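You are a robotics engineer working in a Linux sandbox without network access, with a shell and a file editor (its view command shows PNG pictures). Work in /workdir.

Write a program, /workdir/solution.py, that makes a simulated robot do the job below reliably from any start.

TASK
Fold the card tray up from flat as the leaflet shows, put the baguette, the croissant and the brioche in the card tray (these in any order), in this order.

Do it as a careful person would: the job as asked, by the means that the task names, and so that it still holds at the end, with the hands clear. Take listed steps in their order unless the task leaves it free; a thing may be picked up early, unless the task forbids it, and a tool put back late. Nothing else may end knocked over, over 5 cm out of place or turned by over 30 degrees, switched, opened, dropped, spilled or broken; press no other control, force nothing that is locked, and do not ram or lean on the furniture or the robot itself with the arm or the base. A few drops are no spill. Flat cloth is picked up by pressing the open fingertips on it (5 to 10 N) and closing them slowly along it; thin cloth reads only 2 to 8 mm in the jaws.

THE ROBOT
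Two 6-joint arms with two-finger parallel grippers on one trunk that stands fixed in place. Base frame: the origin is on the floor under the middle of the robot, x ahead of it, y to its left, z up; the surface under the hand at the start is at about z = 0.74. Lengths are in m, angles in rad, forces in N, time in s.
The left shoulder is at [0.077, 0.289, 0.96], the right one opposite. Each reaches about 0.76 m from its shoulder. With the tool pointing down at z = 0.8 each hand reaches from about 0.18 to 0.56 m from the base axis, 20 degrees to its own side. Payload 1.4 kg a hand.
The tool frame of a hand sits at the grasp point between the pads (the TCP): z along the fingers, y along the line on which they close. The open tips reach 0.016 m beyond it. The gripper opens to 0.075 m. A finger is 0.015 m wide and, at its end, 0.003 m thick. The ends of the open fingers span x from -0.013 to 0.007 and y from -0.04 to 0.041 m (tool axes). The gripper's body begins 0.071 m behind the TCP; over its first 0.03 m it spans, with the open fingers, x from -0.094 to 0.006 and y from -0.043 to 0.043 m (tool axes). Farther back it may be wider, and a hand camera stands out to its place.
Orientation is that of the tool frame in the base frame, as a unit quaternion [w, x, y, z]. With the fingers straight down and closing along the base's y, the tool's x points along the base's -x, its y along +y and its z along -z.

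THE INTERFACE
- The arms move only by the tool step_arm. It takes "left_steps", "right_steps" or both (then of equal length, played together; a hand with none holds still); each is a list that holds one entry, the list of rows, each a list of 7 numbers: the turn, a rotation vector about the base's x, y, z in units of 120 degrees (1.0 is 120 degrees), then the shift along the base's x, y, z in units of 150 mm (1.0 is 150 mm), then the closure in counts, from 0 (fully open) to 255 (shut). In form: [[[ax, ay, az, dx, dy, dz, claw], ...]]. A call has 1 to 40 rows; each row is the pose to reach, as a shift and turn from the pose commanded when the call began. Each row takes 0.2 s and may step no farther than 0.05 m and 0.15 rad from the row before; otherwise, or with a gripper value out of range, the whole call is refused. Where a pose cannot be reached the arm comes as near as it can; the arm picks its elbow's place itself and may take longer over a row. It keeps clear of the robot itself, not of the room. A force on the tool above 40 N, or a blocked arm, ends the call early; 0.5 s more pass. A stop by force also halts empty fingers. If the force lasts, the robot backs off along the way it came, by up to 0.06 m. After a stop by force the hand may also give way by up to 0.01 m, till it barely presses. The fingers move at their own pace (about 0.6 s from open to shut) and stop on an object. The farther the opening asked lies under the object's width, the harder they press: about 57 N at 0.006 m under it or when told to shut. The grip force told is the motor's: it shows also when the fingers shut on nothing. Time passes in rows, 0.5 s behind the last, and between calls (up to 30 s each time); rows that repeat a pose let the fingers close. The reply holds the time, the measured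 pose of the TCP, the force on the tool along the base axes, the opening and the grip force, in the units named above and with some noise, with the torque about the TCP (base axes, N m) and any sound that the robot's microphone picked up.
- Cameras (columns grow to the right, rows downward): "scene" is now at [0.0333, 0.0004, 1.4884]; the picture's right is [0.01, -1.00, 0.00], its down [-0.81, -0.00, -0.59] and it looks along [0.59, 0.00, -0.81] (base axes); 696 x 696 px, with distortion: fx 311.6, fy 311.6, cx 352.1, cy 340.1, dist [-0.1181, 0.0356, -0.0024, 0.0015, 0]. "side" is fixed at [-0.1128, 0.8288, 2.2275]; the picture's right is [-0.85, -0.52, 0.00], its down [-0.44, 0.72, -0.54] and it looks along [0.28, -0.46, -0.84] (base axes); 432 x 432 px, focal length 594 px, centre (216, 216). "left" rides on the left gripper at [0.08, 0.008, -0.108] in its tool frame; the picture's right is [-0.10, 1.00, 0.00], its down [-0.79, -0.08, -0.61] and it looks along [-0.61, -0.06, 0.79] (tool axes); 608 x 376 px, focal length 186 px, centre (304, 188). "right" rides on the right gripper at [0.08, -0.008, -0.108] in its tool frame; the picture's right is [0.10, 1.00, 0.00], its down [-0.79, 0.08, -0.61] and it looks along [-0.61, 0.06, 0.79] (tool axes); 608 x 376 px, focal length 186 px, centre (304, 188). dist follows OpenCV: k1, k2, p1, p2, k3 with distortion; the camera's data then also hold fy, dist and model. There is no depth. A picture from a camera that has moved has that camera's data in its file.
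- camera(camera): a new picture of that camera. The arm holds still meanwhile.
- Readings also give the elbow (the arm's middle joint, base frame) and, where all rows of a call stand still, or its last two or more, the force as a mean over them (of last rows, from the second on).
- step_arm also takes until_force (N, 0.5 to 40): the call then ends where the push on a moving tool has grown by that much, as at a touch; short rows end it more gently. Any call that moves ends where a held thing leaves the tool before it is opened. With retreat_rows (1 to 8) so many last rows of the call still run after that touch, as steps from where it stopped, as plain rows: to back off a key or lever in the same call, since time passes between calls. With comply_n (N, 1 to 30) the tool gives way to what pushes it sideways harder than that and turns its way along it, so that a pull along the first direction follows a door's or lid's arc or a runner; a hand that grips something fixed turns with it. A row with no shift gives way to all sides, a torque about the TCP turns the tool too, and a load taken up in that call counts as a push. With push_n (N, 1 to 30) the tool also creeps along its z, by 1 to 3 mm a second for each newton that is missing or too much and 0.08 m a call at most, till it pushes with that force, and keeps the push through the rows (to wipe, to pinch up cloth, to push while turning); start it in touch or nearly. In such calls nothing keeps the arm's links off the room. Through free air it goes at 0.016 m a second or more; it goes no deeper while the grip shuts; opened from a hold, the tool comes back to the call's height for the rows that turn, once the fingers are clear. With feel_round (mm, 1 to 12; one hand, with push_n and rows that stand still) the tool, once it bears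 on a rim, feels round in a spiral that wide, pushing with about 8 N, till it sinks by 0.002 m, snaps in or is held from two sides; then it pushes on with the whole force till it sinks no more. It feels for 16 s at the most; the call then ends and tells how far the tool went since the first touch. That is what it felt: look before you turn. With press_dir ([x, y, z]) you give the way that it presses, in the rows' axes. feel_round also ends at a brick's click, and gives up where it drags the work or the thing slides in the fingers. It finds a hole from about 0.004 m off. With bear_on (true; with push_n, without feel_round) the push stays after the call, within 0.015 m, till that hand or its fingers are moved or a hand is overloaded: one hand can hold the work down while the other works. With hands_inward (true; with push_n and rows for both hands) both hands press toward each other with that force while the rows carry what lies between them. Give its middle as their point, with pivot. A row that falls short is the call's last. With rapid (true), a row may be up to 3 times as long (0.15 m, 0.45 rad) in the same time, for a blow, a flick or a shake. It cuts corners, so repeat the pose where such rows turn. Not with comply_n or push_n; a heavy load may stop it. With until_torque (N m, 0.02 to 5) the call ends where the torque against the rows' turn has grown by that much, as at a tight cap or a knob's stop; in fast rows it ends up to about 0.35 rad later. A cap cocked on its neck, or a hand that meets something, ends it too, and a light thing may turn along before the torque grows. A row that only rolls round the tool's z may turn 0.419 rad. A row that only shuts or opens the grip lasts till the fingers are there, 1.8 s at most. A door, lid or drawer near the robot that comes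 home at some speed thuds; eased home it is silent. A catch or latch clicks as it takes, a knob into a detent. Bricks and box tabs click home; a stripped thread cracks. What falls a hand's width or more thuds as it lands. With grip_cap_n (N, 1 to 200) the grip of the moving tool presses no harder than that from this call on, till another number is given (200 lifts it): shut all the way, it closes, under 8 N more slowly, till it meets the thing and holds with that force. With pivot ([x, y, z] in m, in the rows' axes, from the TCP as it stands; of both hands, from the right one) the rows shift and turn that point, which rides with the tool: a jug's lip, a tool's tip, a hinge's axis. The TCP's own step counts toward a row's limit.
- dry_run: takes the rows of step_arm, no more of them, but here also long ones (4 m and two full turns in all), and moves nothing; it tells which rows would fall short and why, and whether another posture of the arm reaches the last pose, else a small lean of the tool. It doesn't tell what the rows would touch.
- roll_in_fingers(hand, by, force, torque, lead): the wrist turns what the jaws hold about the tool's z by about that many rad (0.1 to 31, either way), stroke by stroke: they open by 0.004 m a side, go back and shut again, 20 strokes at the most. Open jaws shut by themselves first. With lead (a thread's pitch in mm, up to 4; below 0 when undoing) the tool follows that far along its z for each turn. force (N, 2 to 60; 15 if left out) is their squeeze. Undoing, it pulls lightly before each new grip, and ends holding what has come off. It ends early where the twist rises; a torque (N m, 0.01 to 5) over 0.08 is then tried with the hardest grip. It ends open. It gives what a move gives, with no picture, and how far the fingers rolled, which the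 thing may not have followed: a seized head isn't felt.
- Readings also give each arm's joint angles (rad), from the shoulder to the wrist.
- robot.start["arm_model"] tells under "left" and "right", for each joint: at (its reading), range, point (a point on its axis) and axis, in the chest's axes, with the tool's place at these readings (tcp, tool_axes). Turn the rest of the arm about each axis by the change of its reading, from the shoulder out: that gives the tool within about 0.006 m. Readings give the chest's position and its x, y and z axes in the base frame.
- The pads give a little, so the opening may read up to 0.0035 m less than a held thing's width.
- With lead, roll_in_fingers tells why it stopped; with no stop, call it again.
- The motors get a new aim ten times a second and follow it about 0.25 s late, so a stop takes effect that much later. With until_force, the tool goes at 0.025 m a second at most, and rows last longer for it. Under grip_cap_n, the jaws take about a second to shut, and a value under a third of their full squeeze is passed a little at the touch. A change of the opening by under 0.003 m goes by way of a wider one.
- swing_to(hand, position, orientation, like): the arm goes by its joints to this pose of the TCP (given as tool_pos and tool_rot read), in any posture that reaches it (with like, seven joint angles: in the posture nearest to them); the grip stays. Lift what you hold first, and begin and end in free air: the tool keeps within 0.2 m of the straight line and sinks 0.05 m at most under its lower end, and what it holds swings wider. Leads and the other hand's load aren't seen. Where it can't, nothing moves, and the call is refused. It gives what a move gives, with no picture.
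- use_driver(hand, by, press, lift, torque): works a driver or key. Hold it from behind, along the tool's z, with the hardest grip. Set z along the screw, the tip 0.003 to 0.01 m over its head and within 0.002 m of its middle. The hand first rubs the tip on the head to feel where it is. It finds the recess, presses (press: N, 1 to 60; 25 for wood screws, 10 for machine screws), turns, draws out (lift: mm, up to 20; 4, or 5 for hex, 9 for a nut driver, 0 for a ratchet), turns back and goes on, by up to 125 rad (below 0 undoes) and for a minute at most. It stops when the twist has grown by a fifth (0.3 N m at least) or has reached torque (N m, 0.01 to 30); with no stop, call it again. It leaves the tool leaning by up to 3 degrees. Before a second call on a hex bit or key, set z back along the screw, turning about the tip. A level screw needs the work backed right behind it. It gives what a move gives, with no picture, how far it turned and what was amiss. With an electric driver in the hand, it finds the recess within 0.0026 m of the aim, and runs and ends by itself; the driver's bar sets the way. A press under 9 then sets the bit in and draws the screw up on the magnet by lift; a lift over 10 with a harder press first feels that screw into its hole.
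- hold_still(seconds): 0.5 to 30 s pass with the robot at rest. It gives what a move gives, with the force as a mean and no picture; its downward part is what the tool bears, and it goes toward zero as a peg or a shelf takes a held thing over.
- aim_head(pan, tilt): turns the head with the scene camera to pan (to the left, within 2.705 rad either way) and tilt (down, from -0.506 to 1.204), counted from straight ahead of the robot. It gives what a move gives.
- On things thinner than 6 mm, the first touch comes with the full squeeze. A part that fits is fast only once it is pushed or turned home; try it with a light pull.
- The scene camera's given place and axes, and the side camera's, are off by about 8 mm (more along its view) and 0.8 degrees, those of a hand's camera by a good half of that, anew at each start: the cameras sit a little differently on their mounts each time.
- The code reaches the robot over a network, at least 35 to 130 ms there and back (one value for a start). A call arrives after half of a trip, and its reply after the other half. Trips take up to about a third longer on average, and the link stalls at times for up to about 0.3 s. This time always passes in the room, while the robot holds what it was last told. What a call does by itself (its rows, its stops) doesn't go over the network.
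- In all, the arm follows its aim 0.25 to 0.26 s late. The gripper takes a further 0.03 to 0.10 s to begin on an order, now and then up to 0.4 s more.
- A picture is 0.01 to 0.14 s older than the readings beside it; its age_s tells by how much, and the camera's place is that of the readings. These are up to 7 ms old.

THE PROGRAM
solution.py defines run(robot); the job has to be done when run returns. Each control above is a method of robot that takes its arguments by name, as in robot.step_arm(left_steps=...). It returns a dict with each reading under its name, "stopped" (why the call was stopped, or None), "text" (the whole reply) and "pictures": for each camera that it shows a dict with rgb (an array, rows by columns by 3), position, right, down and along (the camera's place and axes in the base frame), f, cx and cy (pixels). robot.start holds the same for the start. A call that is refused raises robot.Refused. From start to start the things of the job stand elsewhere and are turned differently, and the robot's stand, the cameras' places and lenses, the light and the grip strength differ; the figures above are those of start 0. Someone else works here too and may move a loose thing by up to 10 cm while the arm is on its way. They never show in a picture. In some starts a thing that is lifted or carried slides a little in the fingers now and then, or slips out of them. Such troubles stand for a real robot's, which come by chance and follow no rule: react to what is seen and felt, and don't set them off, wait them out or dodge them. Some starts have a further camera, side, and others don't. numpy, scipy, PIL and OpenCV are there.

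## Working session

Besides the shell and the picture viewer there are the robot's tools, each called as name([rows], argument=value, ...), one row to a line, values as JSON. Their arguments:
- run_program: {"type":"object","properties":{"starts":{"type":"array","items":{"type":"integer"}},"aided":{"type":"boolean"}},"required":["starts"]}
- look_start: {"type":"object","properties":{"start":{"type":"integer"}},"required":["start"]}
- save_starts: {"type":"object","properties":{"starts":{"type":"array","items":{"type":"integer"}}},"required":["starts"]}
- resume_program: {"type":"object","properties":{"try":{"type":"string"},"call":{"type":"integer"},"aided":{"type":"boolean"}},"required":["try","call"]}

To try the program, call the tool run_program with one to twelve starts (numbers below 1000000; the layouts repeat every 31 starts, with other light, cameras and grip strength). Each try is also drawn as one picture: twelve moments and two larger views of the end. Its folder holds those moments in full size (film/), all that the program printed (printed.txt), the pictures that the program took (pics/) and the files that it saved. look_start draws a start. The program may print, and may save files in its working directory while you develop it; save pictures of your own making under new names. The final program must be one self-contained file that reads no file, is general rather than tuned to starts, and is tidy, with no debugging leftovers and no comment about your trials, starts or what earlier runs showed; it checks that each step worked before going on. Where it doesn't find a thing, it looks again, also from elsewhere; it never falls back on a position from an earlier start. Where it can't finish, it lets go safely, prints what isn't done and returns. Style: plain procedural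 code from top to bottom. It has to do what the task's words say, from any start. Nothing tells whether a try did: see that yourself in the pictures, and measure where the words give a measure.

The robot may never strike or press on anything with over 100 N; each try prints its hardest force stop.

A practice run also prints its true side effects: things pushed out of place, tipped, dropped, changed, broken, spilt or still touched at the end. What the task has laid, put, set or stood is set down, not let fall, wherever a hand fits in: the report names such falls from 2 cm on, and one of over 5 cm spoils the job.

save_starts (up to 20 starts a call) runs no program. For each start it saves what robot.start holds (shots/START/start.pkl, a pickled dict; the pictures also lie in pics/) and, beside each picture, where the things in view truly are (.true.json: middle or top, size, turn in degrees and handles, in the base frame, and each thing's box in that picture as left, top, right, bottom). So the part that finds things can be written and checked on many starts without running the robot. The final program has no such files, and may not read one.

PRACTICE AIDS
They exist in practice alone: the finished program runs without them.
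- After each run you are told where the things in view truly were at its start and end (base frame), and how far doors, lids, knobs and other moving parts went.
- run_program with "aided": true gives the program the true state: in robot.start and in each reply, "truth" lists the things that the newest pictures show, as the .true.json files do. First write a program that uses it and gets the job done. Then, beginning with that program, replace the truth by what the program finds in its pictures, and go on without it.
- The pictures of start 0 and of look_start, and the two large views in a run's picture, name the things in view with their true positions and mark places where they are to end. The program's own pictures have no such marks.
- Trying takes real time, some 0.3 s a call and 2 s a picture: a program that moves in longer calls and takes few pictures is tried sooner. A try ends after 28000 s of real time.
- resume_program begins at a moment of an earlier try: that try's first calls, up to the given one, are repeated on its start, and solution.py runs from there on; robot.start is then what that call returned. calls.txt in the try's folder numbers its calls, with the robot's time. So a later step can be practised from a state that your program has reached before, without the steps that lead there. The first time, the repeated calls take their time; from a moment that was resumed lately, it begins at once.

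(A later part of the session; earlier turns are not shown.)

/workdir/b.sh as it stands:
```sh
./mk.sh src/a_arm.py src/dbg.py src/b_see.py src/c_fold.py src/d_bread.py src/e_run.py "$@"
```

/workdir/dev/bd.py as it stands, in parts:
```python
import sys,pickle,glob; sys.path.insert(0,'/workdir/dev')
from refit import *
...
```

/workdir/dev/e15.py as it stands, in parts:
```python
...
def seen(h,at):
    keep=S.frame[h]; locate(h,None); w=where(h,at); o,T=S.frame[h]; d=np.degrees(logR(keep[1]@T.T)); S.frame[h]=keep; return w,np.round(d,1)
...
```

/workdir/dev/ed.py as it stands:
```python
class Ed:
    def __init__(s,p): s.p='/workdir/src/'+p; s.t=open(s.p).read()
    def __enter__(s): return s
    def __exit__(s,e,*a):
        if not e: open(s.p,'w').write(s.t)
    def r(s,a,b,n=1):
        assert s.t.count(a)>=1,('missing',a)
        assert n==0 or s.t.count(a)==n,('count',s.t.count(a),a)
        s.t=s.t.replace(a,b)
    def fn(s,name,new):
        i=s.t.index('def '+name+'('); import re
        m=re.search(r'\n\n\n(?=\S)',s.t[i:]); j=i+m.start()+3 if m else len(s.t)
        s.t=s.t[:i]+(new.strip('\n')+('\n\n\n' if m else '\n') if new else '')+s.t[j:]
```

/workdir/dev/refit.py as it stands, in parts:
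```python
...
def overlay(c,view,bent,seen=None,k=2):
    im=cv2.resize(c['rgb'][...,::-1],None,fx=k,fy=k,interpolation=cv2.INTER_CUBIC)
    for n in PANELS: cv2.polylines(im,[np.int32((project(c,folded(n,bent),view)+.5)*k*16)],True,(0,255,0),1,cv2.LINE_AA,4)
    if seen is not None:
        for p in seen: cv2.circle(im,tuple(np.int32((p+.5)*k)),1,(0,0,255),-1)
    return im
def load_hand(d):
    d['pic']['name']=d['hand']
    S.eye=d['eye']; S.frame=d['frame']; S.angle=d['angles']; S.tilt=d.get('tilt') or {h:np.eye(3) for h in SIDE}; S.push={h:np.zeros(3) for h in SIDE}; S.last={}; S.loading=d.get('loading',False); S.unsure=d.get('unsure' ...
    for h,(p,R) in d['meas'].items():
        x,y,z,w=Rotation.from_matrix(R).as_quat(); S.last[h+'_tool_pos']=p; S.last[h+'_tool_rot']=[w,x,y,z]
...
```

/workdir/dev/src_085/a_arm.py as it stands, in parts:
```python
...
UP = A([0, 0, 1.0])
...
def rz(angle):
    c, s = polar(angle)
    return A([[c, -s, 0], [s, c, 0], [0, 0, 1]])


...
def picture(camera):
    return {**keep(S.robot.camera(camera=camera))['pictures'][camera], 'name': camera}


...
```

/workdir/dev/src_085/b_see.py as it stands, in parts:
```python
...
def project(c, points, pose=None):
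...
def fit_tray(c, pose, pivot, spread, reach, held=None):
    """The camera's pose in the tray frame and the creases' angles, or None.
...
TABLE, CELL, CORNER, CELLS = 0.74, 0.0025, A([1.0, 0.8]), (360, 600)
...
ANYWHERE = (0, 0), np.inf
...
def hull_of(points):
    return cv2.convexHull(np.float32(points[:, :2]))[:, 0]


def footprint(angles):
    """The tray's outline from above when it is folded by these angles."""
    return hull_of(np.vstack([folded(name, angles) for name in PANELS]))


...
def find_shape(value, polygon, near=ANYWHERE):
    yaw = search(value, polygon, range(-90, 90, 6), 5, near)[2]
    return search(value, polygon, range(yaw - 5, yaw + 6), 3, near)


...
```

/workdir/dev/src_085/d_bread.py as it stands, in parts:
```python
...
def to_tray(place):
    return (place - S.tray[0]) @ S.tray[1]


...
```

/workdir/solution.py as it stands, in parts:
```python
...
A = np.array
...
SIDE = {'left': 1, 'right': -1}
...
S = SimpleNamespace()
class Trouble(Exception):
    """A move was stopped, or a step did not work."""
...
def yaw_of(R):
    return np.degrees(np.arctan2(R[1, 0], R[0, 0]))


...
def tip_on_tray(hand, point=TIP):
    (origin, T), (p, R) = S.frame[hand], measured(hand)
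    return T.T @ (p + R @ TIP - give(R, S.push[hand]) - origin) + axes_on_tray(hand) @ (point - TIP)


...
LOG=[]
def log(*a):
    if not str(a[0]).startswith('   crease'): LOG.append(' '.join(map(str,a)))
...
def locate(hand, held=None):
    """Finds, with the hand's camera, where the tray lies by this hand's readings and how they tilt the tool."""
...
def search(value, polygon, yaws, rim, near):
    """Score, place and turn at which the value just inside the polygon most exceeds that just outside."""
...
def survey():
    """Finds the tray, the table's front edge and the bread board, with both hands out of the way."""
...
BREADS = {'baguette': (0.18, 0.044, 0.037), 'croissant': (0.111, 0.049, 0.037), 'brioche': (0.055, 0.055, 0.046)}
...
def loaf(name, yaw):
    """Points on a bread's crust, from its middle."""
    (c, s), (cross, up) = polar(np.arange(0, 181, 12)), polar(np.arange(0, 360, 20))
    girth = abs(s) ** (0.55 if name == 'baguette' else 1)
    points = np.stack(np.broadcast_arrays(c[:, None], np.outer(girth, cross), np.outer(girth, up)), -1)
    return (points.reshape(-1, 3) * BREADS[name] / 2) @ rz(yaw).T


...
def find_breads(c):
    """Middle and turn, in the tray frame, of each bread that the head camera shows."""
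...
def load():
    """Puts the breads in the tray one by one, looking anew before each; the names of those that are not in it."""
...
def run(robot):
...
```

View /workdir/v/a.png

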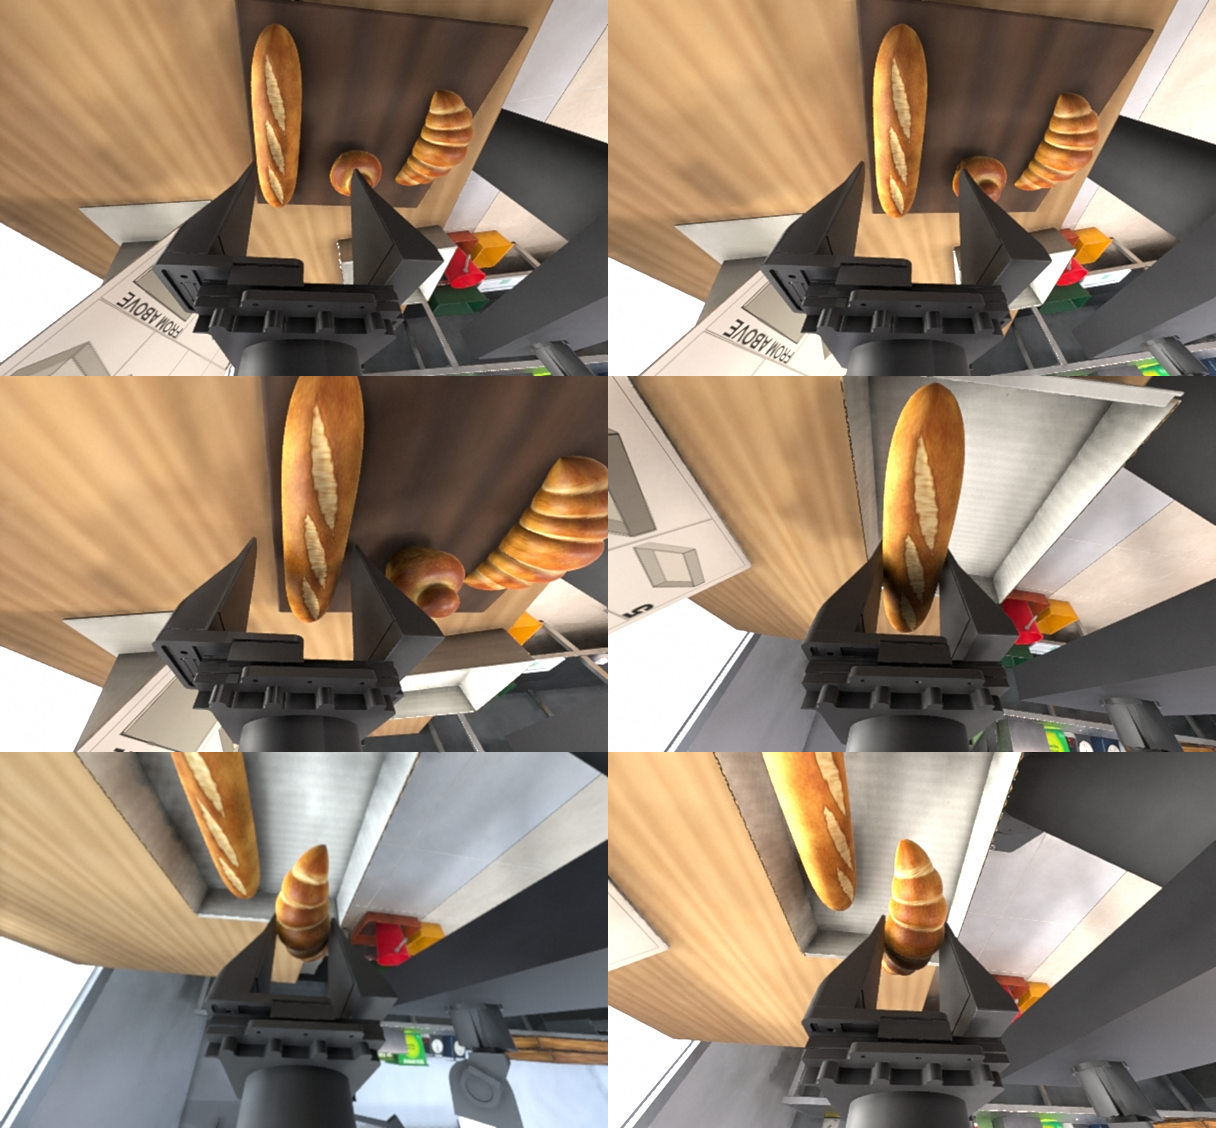

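```bash
cd /workdir; cat > dev/head.py <<'E'
import sys,pickle,glob,json,copy; exec(open('/workdir/solution.py').read())
import re
def park(h): pass
def dump(*a): pass
def ang(*a): pass
class R:
    def camera(s,camera): return dict(pictures={'scene':dict(s.c)})
    def aim_head(s,**k): raise Trouble('no fit')
def note(r): pass
def one(run,every=1):
    D=pickle.load(open(run+'/dump.pkl','rb')); js=json.load(open(sorted(glob.glob(run+'/pics/*scene.json'))[0]))
    bias=A([float(v) for v in re.search(r'bias \[(.*?)\]',open(run+'/log.txt').read()).group(1).split()])
    S.__dict__.clear(); S.robot=R(); S.clicks=0; S.head_turned=False; S.bias=bias; S.offset={h:0 for h in SIDE}; out=[]; last=None
    for i,d in enumerate(d for d in D if d['tag']=='scene'):
        T=d['truth']; t=T['card tray']; key=(tuple(t['centre']),tuple(d['angles'].values()),tuple(T['baguette']['centre']),tuple(T['croissant']['centre']),tuple(T['brioche']['centre']))
        if key==last or abs(d['pic']['along'][1]-js['along'][1])>0.02: continue
        last=key; S.angle=dict(d['angles']); S.loading=d['loading']; S.unsure=d['unsure']; S.robot.c={**d['pic'],'position':js['position']}
        if hasattr(S,'tray'): S.tray=A(t['centre'])+[0.03,0.03,0],S.tray[1]
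        LOG.clear()
        try: c=survey()
        except Trouble: out.append(('FAIL',i)); continue
        stage=sum(v>0 for v in S.angle.values()); e=(S.tray[0]-t['centre'])[:2]*1000; ey=(yaw_of(S.tray[1])-t['yaw']+180)%180-90
        z=re.findall(r'\[(.*?)\]',[l for l in LOG if 'fit' in l][-1])[1].split()[2]
        b=[]
        if S.loading or not out:
            for n,(m,y) in find_breads(c).items(): b.append(((S.tray[0]+S.tray[1]@m-T[n]['centre'])[:2]*1000).round().astype(int).tolist())
        out.append((stage,e.round().astype(int).tolist(),round(float(ey),1),z,b))
    return out
if __name__=='__main__':
  for k in sys.argv[1:]:
    o=one('/workdir/runs/'+(k if '_' in k else '085_start'+k)); print(k); seen=set()
    for r in o:
        if r[0]==12 or r[0] not in seen or r[0]=='FAIL' or max(map(abs,r[1]))>15: print('  ',*r)
        seen.add(r[0])
E
(python3 dev/head.py 1 7 23 > /tmp/f1.txt 2>&1 & python3 dev/head.py 4 0 11 > /tmp/f2.txt 2>&1; wait); cat /tmp/f1.txt /tmp/f2.txt | sed 's/, /,/g' | awk '/^[0-9]/{n=0} {n++; if(n<12)print}'
```

```text
1
   0 [1,0] -0.8 -11. [[-6,6],[-20,1],[-11,0]]
   1 [1,1] -0.5 -11.5 []
   2 [0,2] -0.6 -11.2 []
   4 [1,1] -1.1 -12.3 []
   6 [1,1] -0.5 -11.9 []
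   9 [-5,-4] -0.3 -24.8 []
   12 [-10,-4] -0.1 -33.3 [[-21,11],[-35,16],[-23,13]]
   12 [-8,0] -0.6 -22.7 [[-14,9],[-22,16],[-16,8]]
   12 [-8,0] -0.5 -22.7 [[-9,7],[-25,14],[-16,8]]
7
   0 [1,1] -0.8 -0.5 [[-15,8],[-4,4],[-9,2]]
   1 [-1,2] -0.5 -0.6 []
   2 [1,2] -0.4 -0.9 []
   4 [-2,2] -0.9 -2.1 []
   6 [-1,2] -0.5 -0.1 []
   9 [-7,-4] 0.2 -14.3 []
   12 [-14,-5] -0.8 -21.9 [[-30,18],[-14,12],[-21,10]]
   12 [-7,0] -0.5 -11.1 [[-23,13],[-9,7],[-14,7]]
   12 [-7,0] -0.5 -11. [[-22,13],[-9,7],[-14,7]]
   12 [-6,0] -0.6 -10.1 [[4,-1],[-9,7],[-16,5]]
23
   0 [3,3] -0.6 27.9 [[-9,5],[-10,-1],[-5,1]]
   1 [-1,4] -1.1 24.4 []
   2 [-2,4] -0.5 23.1 []
   4 [0,5] -0.7 24.1 []
   6 [-1,5] -0.8 23.9 []
   9 [-5,-1] 0.2 12.7 []
   12 [-13,-3] -0.1 1.5 [[-25,14],[-27,4],[-26,6]]
   12 [-20,-5] -0.8 3.5 [[-25,14],[-24,4],[-26,6]]
   12 [-21,-7] -1.1 3.3 [[-25,14],[-24,4],[-26,6]]
   12 [-17,-5] -0.8 3.1 [[-25,14],[-27,4],[-26,6]]
4
   0 [0,1] -0.2 1.7 [[-2,3],[7,12],[-1,1]]
   1 [2,1] 0.3 2.7 []
   2 [-1,1] -0.1 2.9 []
   4 [0,1] 0.1 2.1 []
   6 [0,1] 0.4 1.8 []
   9 [-3,-4] 0.5 -5.6 []
   12 [-14,-4] 0.7 -18.9 [[-15,8],[-18,9],[-14,6]]
   12 [-9,-5] 0.3 -17.6 [[-12,8],[-20,9],[-14,6]]
   12 [-9,-5] 0.3 -17.9 [[-11,4],[-7,17],[-14,6]]
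   12 [-9,-5] 0.1 -18.9 [[-12,5],[-22,7],[-14,7]]
0
   0 [1,1] -0.0 -9.3 [[-8,6],[-19,10],[-8,6]]
   1 [-1,1] 0.5 -10.4 []
   2 [-1,0] -0.4 -12.2 []
   4 [0,1] -0.1 -11.4 []
   6 [0,1] -0.6 -9.9 []
   9 [-5,-5] -0.6 -21.2 []
   12 [-20,-7] 0.0 -31.8 [[-21,8],[-36,7],[-18,14]]
   12 [-9,-2] -0.3 -23. [[-16,8],[-29,2],[-13,9]]
   12 [-6,-2] 0.0 -22.6 [[-16,8],[-29,15],[-13,9]]
   12 [-5,-2] 0.0 -22.5 [[-8,-8],[-26,17],[-13,9]]
11
   0 [1,-1] -0.1 -1. [[1,2],[-7,1],[1,-2]]
   1 [0,-1] -0.2 -3.5 []
   2 [0,0] 0.4 -2.9 []
   4 [2,-1] -0.1 -2.4 []
   6 [1,-1] 0.4 -2.5 []
   9 [-2,-5] 0.6 -11.3 []
   12 [-13,-7] 0.3 -23.3 [[-7,7],[-22,11],[-9,6]]
   12 [-6,-2] 0.5 -15.8 [[-4,4],[-19,9],[-7,3]]
   12 [-6,-2] -0.1 -15.5 [[-4,4],[-19,9],[-7,3]]
   12 [-7,-2] -0.0 -15.7 [[-9,5],[-19,9],[-7,3]]
```

```bash
cd /workdir; cat > /tmp/e.py <<'E'
import sys; sys.path.insert(0,'dev')
from ed import Ed
with Ed('b_see.py') as e:
    e.r("""        _, origin, yaw = find_shape(grey + pale * (not S.loading), footprint(S.angle))
        origin, T = np.r_[origin, TABLE], rz(yaw)
        fit = fit_tray(c, (axes @ T, T.T @ (place - origin)), np.zeros(3), [0.002, 0.002, 0.1, 0.03, 0.03, 0.008], 16)
""","""        near = (S.tray[0][:2], 0.17 + 0.5 * abs(tilt)) if S.tray else ANYWHERE
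        _, origin, yaw = find_shape(grey + pale * (not S.loading), footprint(S.angle), near)
        origin, T = np.r_[origin, TABLE + 0.001], rz(yaw)
        spread = [0.002, 0.002, 0.1, 0.03, 0.03, 0.0002 if S.tray else 0.008]
        fit = fit_tray(c, (axes @ T, T.T @ (place - origin)), np.zeros(3), spread, 16)
""")
    e.r("""    c['position'] += UP * (TABLE + 0.001 - origin[2])
""","""    c['position'] += UP * (TABLE + 0.001 - origin[2])
    if not S.tray:
        S.bias[2] = TABLE + 0.001 - origin[2]
""")
    e.r("""    loose = [name for name, angle in S.angle.items() if name[0] in ('wall', 'ear') and 0 < abs(angle) != 90]
""","""    loose = [name for name, angle in S.angle.items() if name[0] in ('wall', 'ear') and angle and not S.loading]
""")
with Ed('c_fold.py') as e:
    e.r("S.bias = (S.frame['left'][0] - S.tray[0]) * [1, 1, 0]","S.bias += (S.frame['left'][0] - S.tray[0]) * [1, 1, 0]")
with Ed('e_run.py') as e:
    e.r("S.bias, S.head_turned, S.board_home = np.zeros(3), False, None","S.bias, S.head_turned, S.tray, S.board_home = np.zeros(3), False, None, None")
E
python3 /tmp/e.py; ./b.sh; sed -i "s/S.bias=bias;/S.bias=bias; S.tray=None;/; s/if hasattr(S,'tray'): S.tray=/if S.tray: S.tray=/" dev/head.py
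cat > /tmp/h.sh <<'E'
(python3 dev/head.py $1 > /tmp/f1.txt 2>&1 & python3 dev/head.py $2 > /tmp/f2.txt 2>&1; wait); cat /tmp/f1.txt /tmp/f2.txt | sed 's/, /,/g' | grep -v "^   [124] \[-\?[0-3],-\?[0-5]\]" | awk '/^[0-9]/{n=0} {n++; if(n<9)print}'
E
sh /tmp/h.sh "1 7 23" "4 0 11"
```

```text
1
   0 [1,0] -0.8 -10. [[-6,6],[-20,1],[-11,0]]
   6 [1,1] -0.5 -0.1 []
   9 [1,-3] -0.2 -0.3 []
   12 [0,-3] 0.5 -0.1 [[-6,6],[-20,1],[-8,0]]
   12 [-1,1] -0.0 -0.3 [[-6,6],[-17,4],[-8,0]]
   12 [-1,1] -0.1 -0.3 [[-4,7],[-20,1],[-8,0]]
7
   0 [1,1] -0.8 0.5 [[-15,8],[-4,4],[-9,2]]
   6 [-1,2] -0.6 0. []
   9 [1,-3] 0.4 -0.3 []
   12 [-15,-1] -0.9 -0.4 [[-15,8],[-4,4],[-9,2]]
   12 [-4,2] -0.2 -0.4 [[-15,8],[-4,4],[-9,2]]
   12 [-4,2] -0.1 -0.4 [[-17,5],[-4,4],[-9,2]]
   12 [-17,2] -0.3 -0.2 [[9,1],[-4,4],[-9,2]]
23
   0 [3,3] -0.6 28.9 [[-9,5],[-10,-1],[-5,1]]
   6 [1,5] -0.7 -0.2 []
   9 [4,0] 0.3 -0.1 []
   12 [1,3] -0.4 -0.2 [[-10,6],[-9,2],[-8,1]]
   12 [0,2] -0.8 -0.3 [[-10,6],[-9,2],[-8,1]]
   12 [1,0] -1.4 -0.3 [[-10,6],[-9,2],[-8,1]]
   12 [0,1] -1.0 -0.3 [[-10,6],[-9,2],[-8,1]]
4
   0 [0,1] -0.2 2.7 [[-2,3],[7,12],[-1,1]]
   6 [0,1] 0.4 0. []
   9 [0,-3] 0.7 -0.2 []
   12 [-2,-2] 1.1 -0.4 [[-2,3],[-10,-3],[-2,1]]
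   12 [-2,-3] 0.2 -0.4 [[-2,3],[-8,-1],[-2,1]]
   12 [-2,-2] 0.1 -0.4 [[-1,2],[5,12],[-2,3]]
   12 [-2,-3] 0.1 -0.4 [[0,3],[-7,2],[-2,2]]
0
   0 [1,1] -0.0 -8.3 [[-8,6],[-19,10],[-8,6]]
   6 [0,1] -0.7 -0. []
   9 [-1,-4] -0.7 -0.2 []
   12 [-1,-2] -0.9 -0.4 [[-11,3],[-19,10],[-8,6]]
   12 [-3,0] -1.3 -0.4 [[-11,3],[-19,10],[-8,6]]
   12 [-3,0] -0.7 -0.3 [[-11,3],[-19,10],[-8,6]]
   12 [-12,0] -0.4 -0.4 [[-3,2],[-19,10],[-6,4]]
11
   0 [1,-1] -0.1 -0. [[1,-1],[-7,1],[1,-2]]
   6 [2,-1] 0.4 -0.2 []
   9 [2,-4] 0.9 -0.2 []
   12 [2,-5] 0.7 -0.1 [[1,2],[-7,4],[1,-2]]
   12 [2,-1] -0.0 -0.4 [[1,-1],[-7,4],[1,-2]]
   12 [2,0] -0.7 -0.3 [[1,2],[-7,4],[1,-2]]
   12 [2,0] 0.1 -0.3 [[-1,5],[-7,1],[1,-2]]
```

```bash
cd /workdir; cat > dev/hand.py <<'E'
import sys,pickle,glob,json,copy,re; sys.path.insert(0,'/workdir/dev')
from refit import *
import solution
def one(run,show=None):
    D=[d for d in pickle.load(open(run+'/dump.pkl','rb')) if d['tag']=='locate']; off={h:[] for h in SIDE}; out=[]; ims=[]
    for i,d in enumerate(D):
        if not d['loading'] and i<len(D)-1 and (i<3 or not any(x['loading'] for x in D[i:i+9])): continue
        load_hand(d); h=d['hand']; c=d['pic']; t=d['truth']['card tray']; S.frame=dict(S.frame); S.white={'left':0,'right':0}; S.tilt=dict(S.tilt); S.height={h:0 for h in SIDE}
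        held=None; w=None
        if d['loading']:
            names=[n for n in BREADS if d['truth'][n]['centre'][2]>0.81]
            o=np.median(off[h],0); T=rz((t['yaw']+180)%180-90); S.tray=A(t['centre'])+[0.003,0.003,0],T; S.frame[h]=S.tray[0]+o*[0,0,1],T
            if names: held=tip_on_tray(h)+0.012*UP+1.3*loaf(names[0],90)
        else: S.tray=A(t['centre']),S.frame[h][1]
        solution.picture=lambda h:c; solution.dump=lambda *a:0; LOG.clear()
        try: locate(h,held); e=S.frame[h][0]-t['centre']
        except Trouble: e=None
        if not d['loading']:
            if e is not None: off[h].append(e)
        else:
            out.append('%s%s %s n=%s'%(h[0],'*' if held is not None else '',None if e is None else ((e-o)*1000).round().astype(int).tolist(),LOG[0].split()[1]))
            ims.append(overlay(c,*S.dbg[0],S.dbg[1],k=1))
    pickle.dump(ims,open('/tmp/ims_%s.pkl'%run.split('start')[1],'wb'))
    return out
if __name__=='__main__':
  for k in sys.argv[1:]: print(k,' | '.join(one('/workdir/runs/'+(k if '_' in k else '085_start'+k))).replace(', ',','))
E
cat > /tmp/k.sh <<'E'
(python3 dev/hand.py 1 7 23 2 13 > /tmp/f1.txt 2>&1 & python3 dev/hand.py 4 0 11 10 > /tmp/f2.txt 2>&1; wait); cat /tmp/f1.txt /tmp/f2.txt
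E
sh /tmp/k.sh
```

```text
1 r [-6,-1,4] n=249 | l [1,2,3] n=208 | r* [1,6,6] n=52
7 r [-4,-4,1] n=254 | l [0,-1,7] n=178 | r* [2,3,-4] n=52 | r* [-10,7,3] n=64 | r* None n=38 | r* None n=38 | r* [-10,7,3] n=72 | r* [-3,-8,-8] n=102
23 r [-3,0,4] n=258 | l [-11,-5,9] n=188 | r [-2,1,6] n=234 | l [-22,-3,10] n=231 | r [-4,1,8] n=230 | l [-20,0,10] n=212
2 l [-4,6,3] n=232 | r [-3,-1,1] n=205 | l [-12,4,2] n=177 | r* [0,6,-4] n=81 | r* [0,2,3] n=108 | r* [-6,-15,11] n=159
13 r [-9,-7,5] n=263 | l [-3,2,2] n=220 | r* [2,5,4] n=53 | r* [3,4,4] n=102 | r* [5,-14,6] n=145
4 r [-7,-2,5] n=216 | l [-13,-1,7] n=193 | l* [-8,0,2] n=51 | r* [12,-12,-18] n=59 | r* [-3,9,1] n=104
0 r [-1,0,4] n=263 | l [0,2,4] n=196 | r [-1,0,3] n=225 | l [1,2,4] n=200 | r* [0,8,3] n=73 | r* [-3,8,3] n=102 | r* [18,-9,-18] n=102
11 l [-4,-6,6] n=237 | r [-1,-1,0] n=214 | l [-8,-4,6] n=193 | r* [-5,5,-5] n=78 | r* [-8,-20,-6] n=59 | r* [-2,-14,5] n=115
10 r [3,0,1] n=278 | l [-7,2,4] n=187 | r* [-1,8,0] n=86 | r* [-1,4,0] n=115 | r* [0,-17,4] n=124 | l* [2,3,7] n=122
```

```bash
cd /workdir; python3 - <<'E'
import pickle,cv2,numpy as np
g=lambda k,i:pickle.load(open('/tmp/ims_%d.pkl'%k,'rb'))[i]
ims=[g(23,3),g(0,-1),g(11,-2),g(2,-1),g(4,3),g(7,4)]
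cv2.imwrite('v/a.png',np.vstack([np.hstack(ims[i:i+2]) for i in (0,2,4)]))
E
```

```text
(no output)
```

View /workdir/v/a.png

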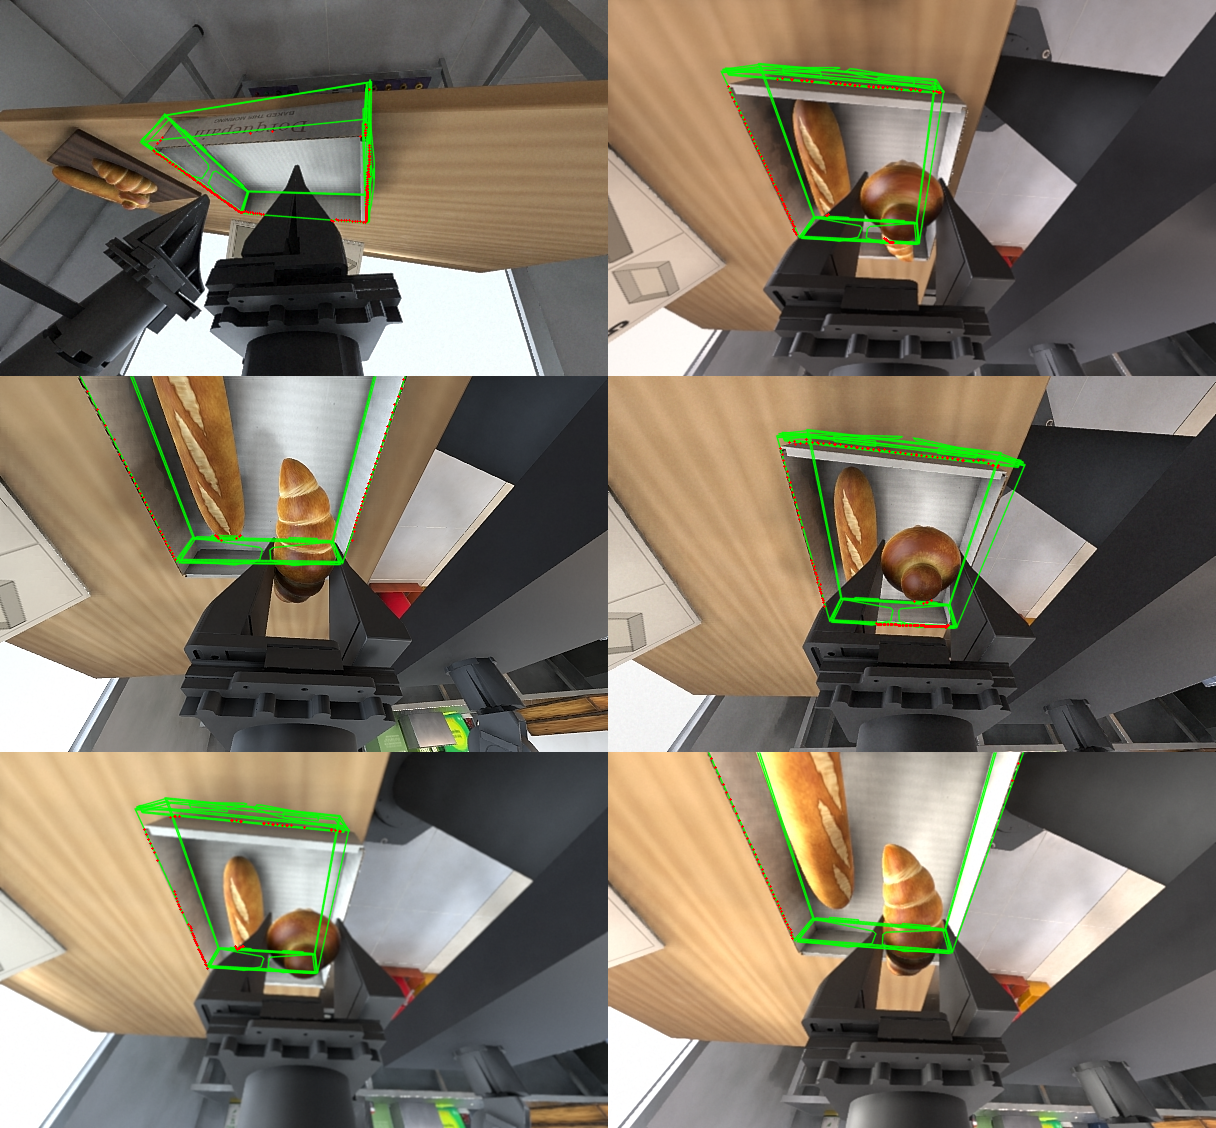

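```bash
cd /workdir; cat > /tmp/e.py <<'E'
import sys; sys.path.insert(0,'dev')
from ed import Ed
with Ed('b_see.py') as e:
    e.r('''    """Where the tray should look white. Its outside does not: it takes on the colour of the table."""''',
        '''    """Where the tray should look like card. Its outside does so only by its hue: it takes on some colour from the table."""''')
    e.r("int(name[0] != 'slot' and not outside)","int(S.loading or name[0] != 'slot' and not outside)")
    e.r("    if S.loading and c['name'] != 'scene':\n","    if S.loading:\n")
    e.r("    Under the hand the finished tray is dim and takes on some of the bread's colour, so there only the hue tells.",
        "    The finished tray is dim and takes on some of the bread's colour, so there only the hue tells.")
    e.r("def fit_tray(c, pose, pivot, spread, reach, held=None):","def fit_tray(c, pose, pivot, spread, reach, hidden=()):")
    e.r("Held points hide a part of the picture.","What the hidden shapes cover is left out.")
    e.r("""    if held is not None:
        for image in (card, wood):
            cv2.fillConvexPoly(image, np.int32(hull_of(project(c, held, pose))), 0)
""","""    for points, image in product(hidden, (card, wood)):
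        cv2.fillConvexPoly(image, np.int32(hull_of(project(c, points, pose))), 0)
""")
    e.r("def locate(hand, held=None):","def locate(hand, hidden=()):")
    e.r("spread, 40, held)","spread, 40, hidden)")
    e.r("    spread = [0.005] * 6 if hand in S.white else [0.04] * 3 + [0.01] * 3\n",
        "    spread = [0.005] * 6 if hand in S.white else [0.04] * 3 + [0.01] * 3\n    if S.loading:\n        spread = [0.003] * 3 + [0.005, 0.005, 0.001]\n")
    e.r("    log('  locate', hand,","    if not S.loading:\n        S.height[hand] = S.frame[hand][0][2] - S.tray[0][2]\n    log('  locate', hand,")
    e.r("    S.frame = {hand: S.tray for hand in SIDE}\n","    S.frame = {hand: (S.tray[0] + S.height[hand] * UP, S.tray[1]) for hand in SIDE}\n")
with Ed('e_run.py') as e:
    e.r("    S.tilt = {hand: np.eye(3) for hand in SIDE}\n","    S.tilt, S.height = {hand: np.eye(3) for hand in SIDE}, {hand: 0 for hand in SIDE}\n")
E
python3 /tmp/e.py; ./b.sh
python3 - <<'E'
s=open('dev/hand.py').read()
s=s.replace("held=None; w=None","held=[]; names=[]").replace("if names: held=tip_on_tray(h)+0.012*UP+1.3*loaf(names[0],90)","""held=[tip_on_tray(h)+0.012*UP+1.3*loaf(n,90) for n in names]
            for n in BREADS:
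                m=to_tray(A(d['truth'][n]['centre'])); y=d['truth'][n]['yaw']+90-yaw_of(T)
                if n not in names and (abs(m[:2])<0.1).all(): held.append(m+1.15*loaf(n,y))""").replace("'*' if held is not None else ''","'*'*len(names)")
open('dev/hand.py','w').write(s)
s=open('dev/head.py').read().replace("S.offset={h","S.height={h"); open('dev/head.py','w').write(s)
E
sh /tmp/k.sh; sh /tmp/h.sh "1 7 23" "4 0 11" | grep -v "^   [0-6] " | cut -c1-40 | tr '\n' ' '
```

```text
1 r [-1,-1,3] n=336 | l [0,2,3] n=211 | r* [1,7,5] n=55
7 r [-7,3,2] n=313 | l [-2,0,5] n=283 | r* [1,-4,0] n=40 | r* [-8,10,0] n=64 | r* [-7,12,0] n=66 | r* [-7,13,1] n=66 | r* [-8,10,0] n=70 | r* [-8,3,0] n=78
23 r [-11,1,7] n=213 | l [-14,-5,7] n=178 | r [-4,1,5] n=261 | l [-9,-5,10] n=318 | r [-4,1,6] n=223 | l [-4,-5,6] n=289
2 l [-6,6,3] n=272 | r [-2,-1,1] n=233 | l [-7,4,1] n=265 | r* [-1,1,-1] n=76 | r* [0,2,3] n=106 | r* [0,-5,3] n=192
13 r [1,-3,2] n=331 | l [2,1,3] n=252 | r* [3,9,1] n=50 | r* [3,5,3] n=108 | r* [3,-3,4] n=198
4 r [-8,-2,4] n=235 | l [-8,-3,5] n=256 | l* [-8,-1,2] n=54 | r* [-6,-4,6] n=167 | r* [-2,10,0] n=101
0 r [-3,0,4] n=315 | l [-2,2,4] n=289 | r [3,0,4] n=218 | l [-1,2,3] n=289 | r* [0,9,2] n=67 | r* [-2,8,3] n=101 | r* [-2,-3,4] n=165
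11 l [-1,-6,6] n=264 | r [-1,-1,1] n=232 | l [-3,-4,5] n=279 | r* [-5,6,-4] n=80 | r* [-8,5,-5] n=98 | r* [-7,-1,-3] n=84
10 r [1,0,2] n=307 | l [-4,3,3] n=296 | r* [-1,9,0] n=90 | r* [-1,4,-1] n=114 | r* [0,-5,1] n=188 | l* [2,3,7] n=122
1    9 [1,-3] -0.2 -0.3 []    12 [-1,-1] -0.5 -0.5 [[-6,6],[-17,4],    12 [-2,1] -0.4 -0.5 [[-6,6],[-17,4],[    12 [-2,1] -0.4 -0.5 [[-4,7],[-17,4],[ 7    9 [1,-3] 0.4 -0.3 []    12 [-1,2] -1.7 -0.7 [[-15,8],[-4,4],[    12 [-4,1] -0.3 -0.7 [[-15,8],[-4,4],[    12 [-4,1] -0.4 -0.7 [[-17,5],[-4,4],[    12 [-4,1] -0.4 -0.6 [[9,1],[-4,4],[-9 23    9 [4,0] 0.3 -0.1 []    12 [2,6] -1.9 -0.4 [[-13,6],[-9,2],[-    12 [1,4] -1.8 -0.4 [[-13,6],[-9,2],[-    12 [2,1] -2.3 -0.3 [[-10,6],[-9,2],[-    12 [1,3] -1.4 -0.5 [[-10,6],[-9,2],[- 4    9 [0,-3] 0.7 -0.2 []    12 [-1,-1] -0.3 -0.5 [[-2,3],[-10,-3]    12 [-2,-1] -0.5 -0.6 [[-2,3],[-8,-1],    12 [-2,-1] -0.6 -0.6 [[-1,2],[5,12],[    12 [-2,-1] -0.7 -0.6 [[0,3],[-7,2],[- 0    9 [-1,-4] -0.7 -0.2 []    12 [-1,-2] -0.8 -0.6 [[-11,3],[-19,-3    12 [-2,-3] -1.1 -0.4 [[-11,3],[-19,10    12 [-2,-2] -0.2 -0.5 [[-11,3],[-19,10    12 [-2,-3] -0.1 -0.2 [[-3,2],[-19,10] 11    9 [2,-4] 0.9 -0.2 []    12 [1,-2] -0.3 -0.5 [[1,2],[-7,4],[1,    12 [0,-3] 0.3 -0.5 [[1,2],[-7,4],[1,-    12 [1,-2] -0.0 -0.6 [[1,2],[-7,4],[1,    12 [0,-3] -0.1 -0.4 [[-1,5],[-7,1],[1 
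```

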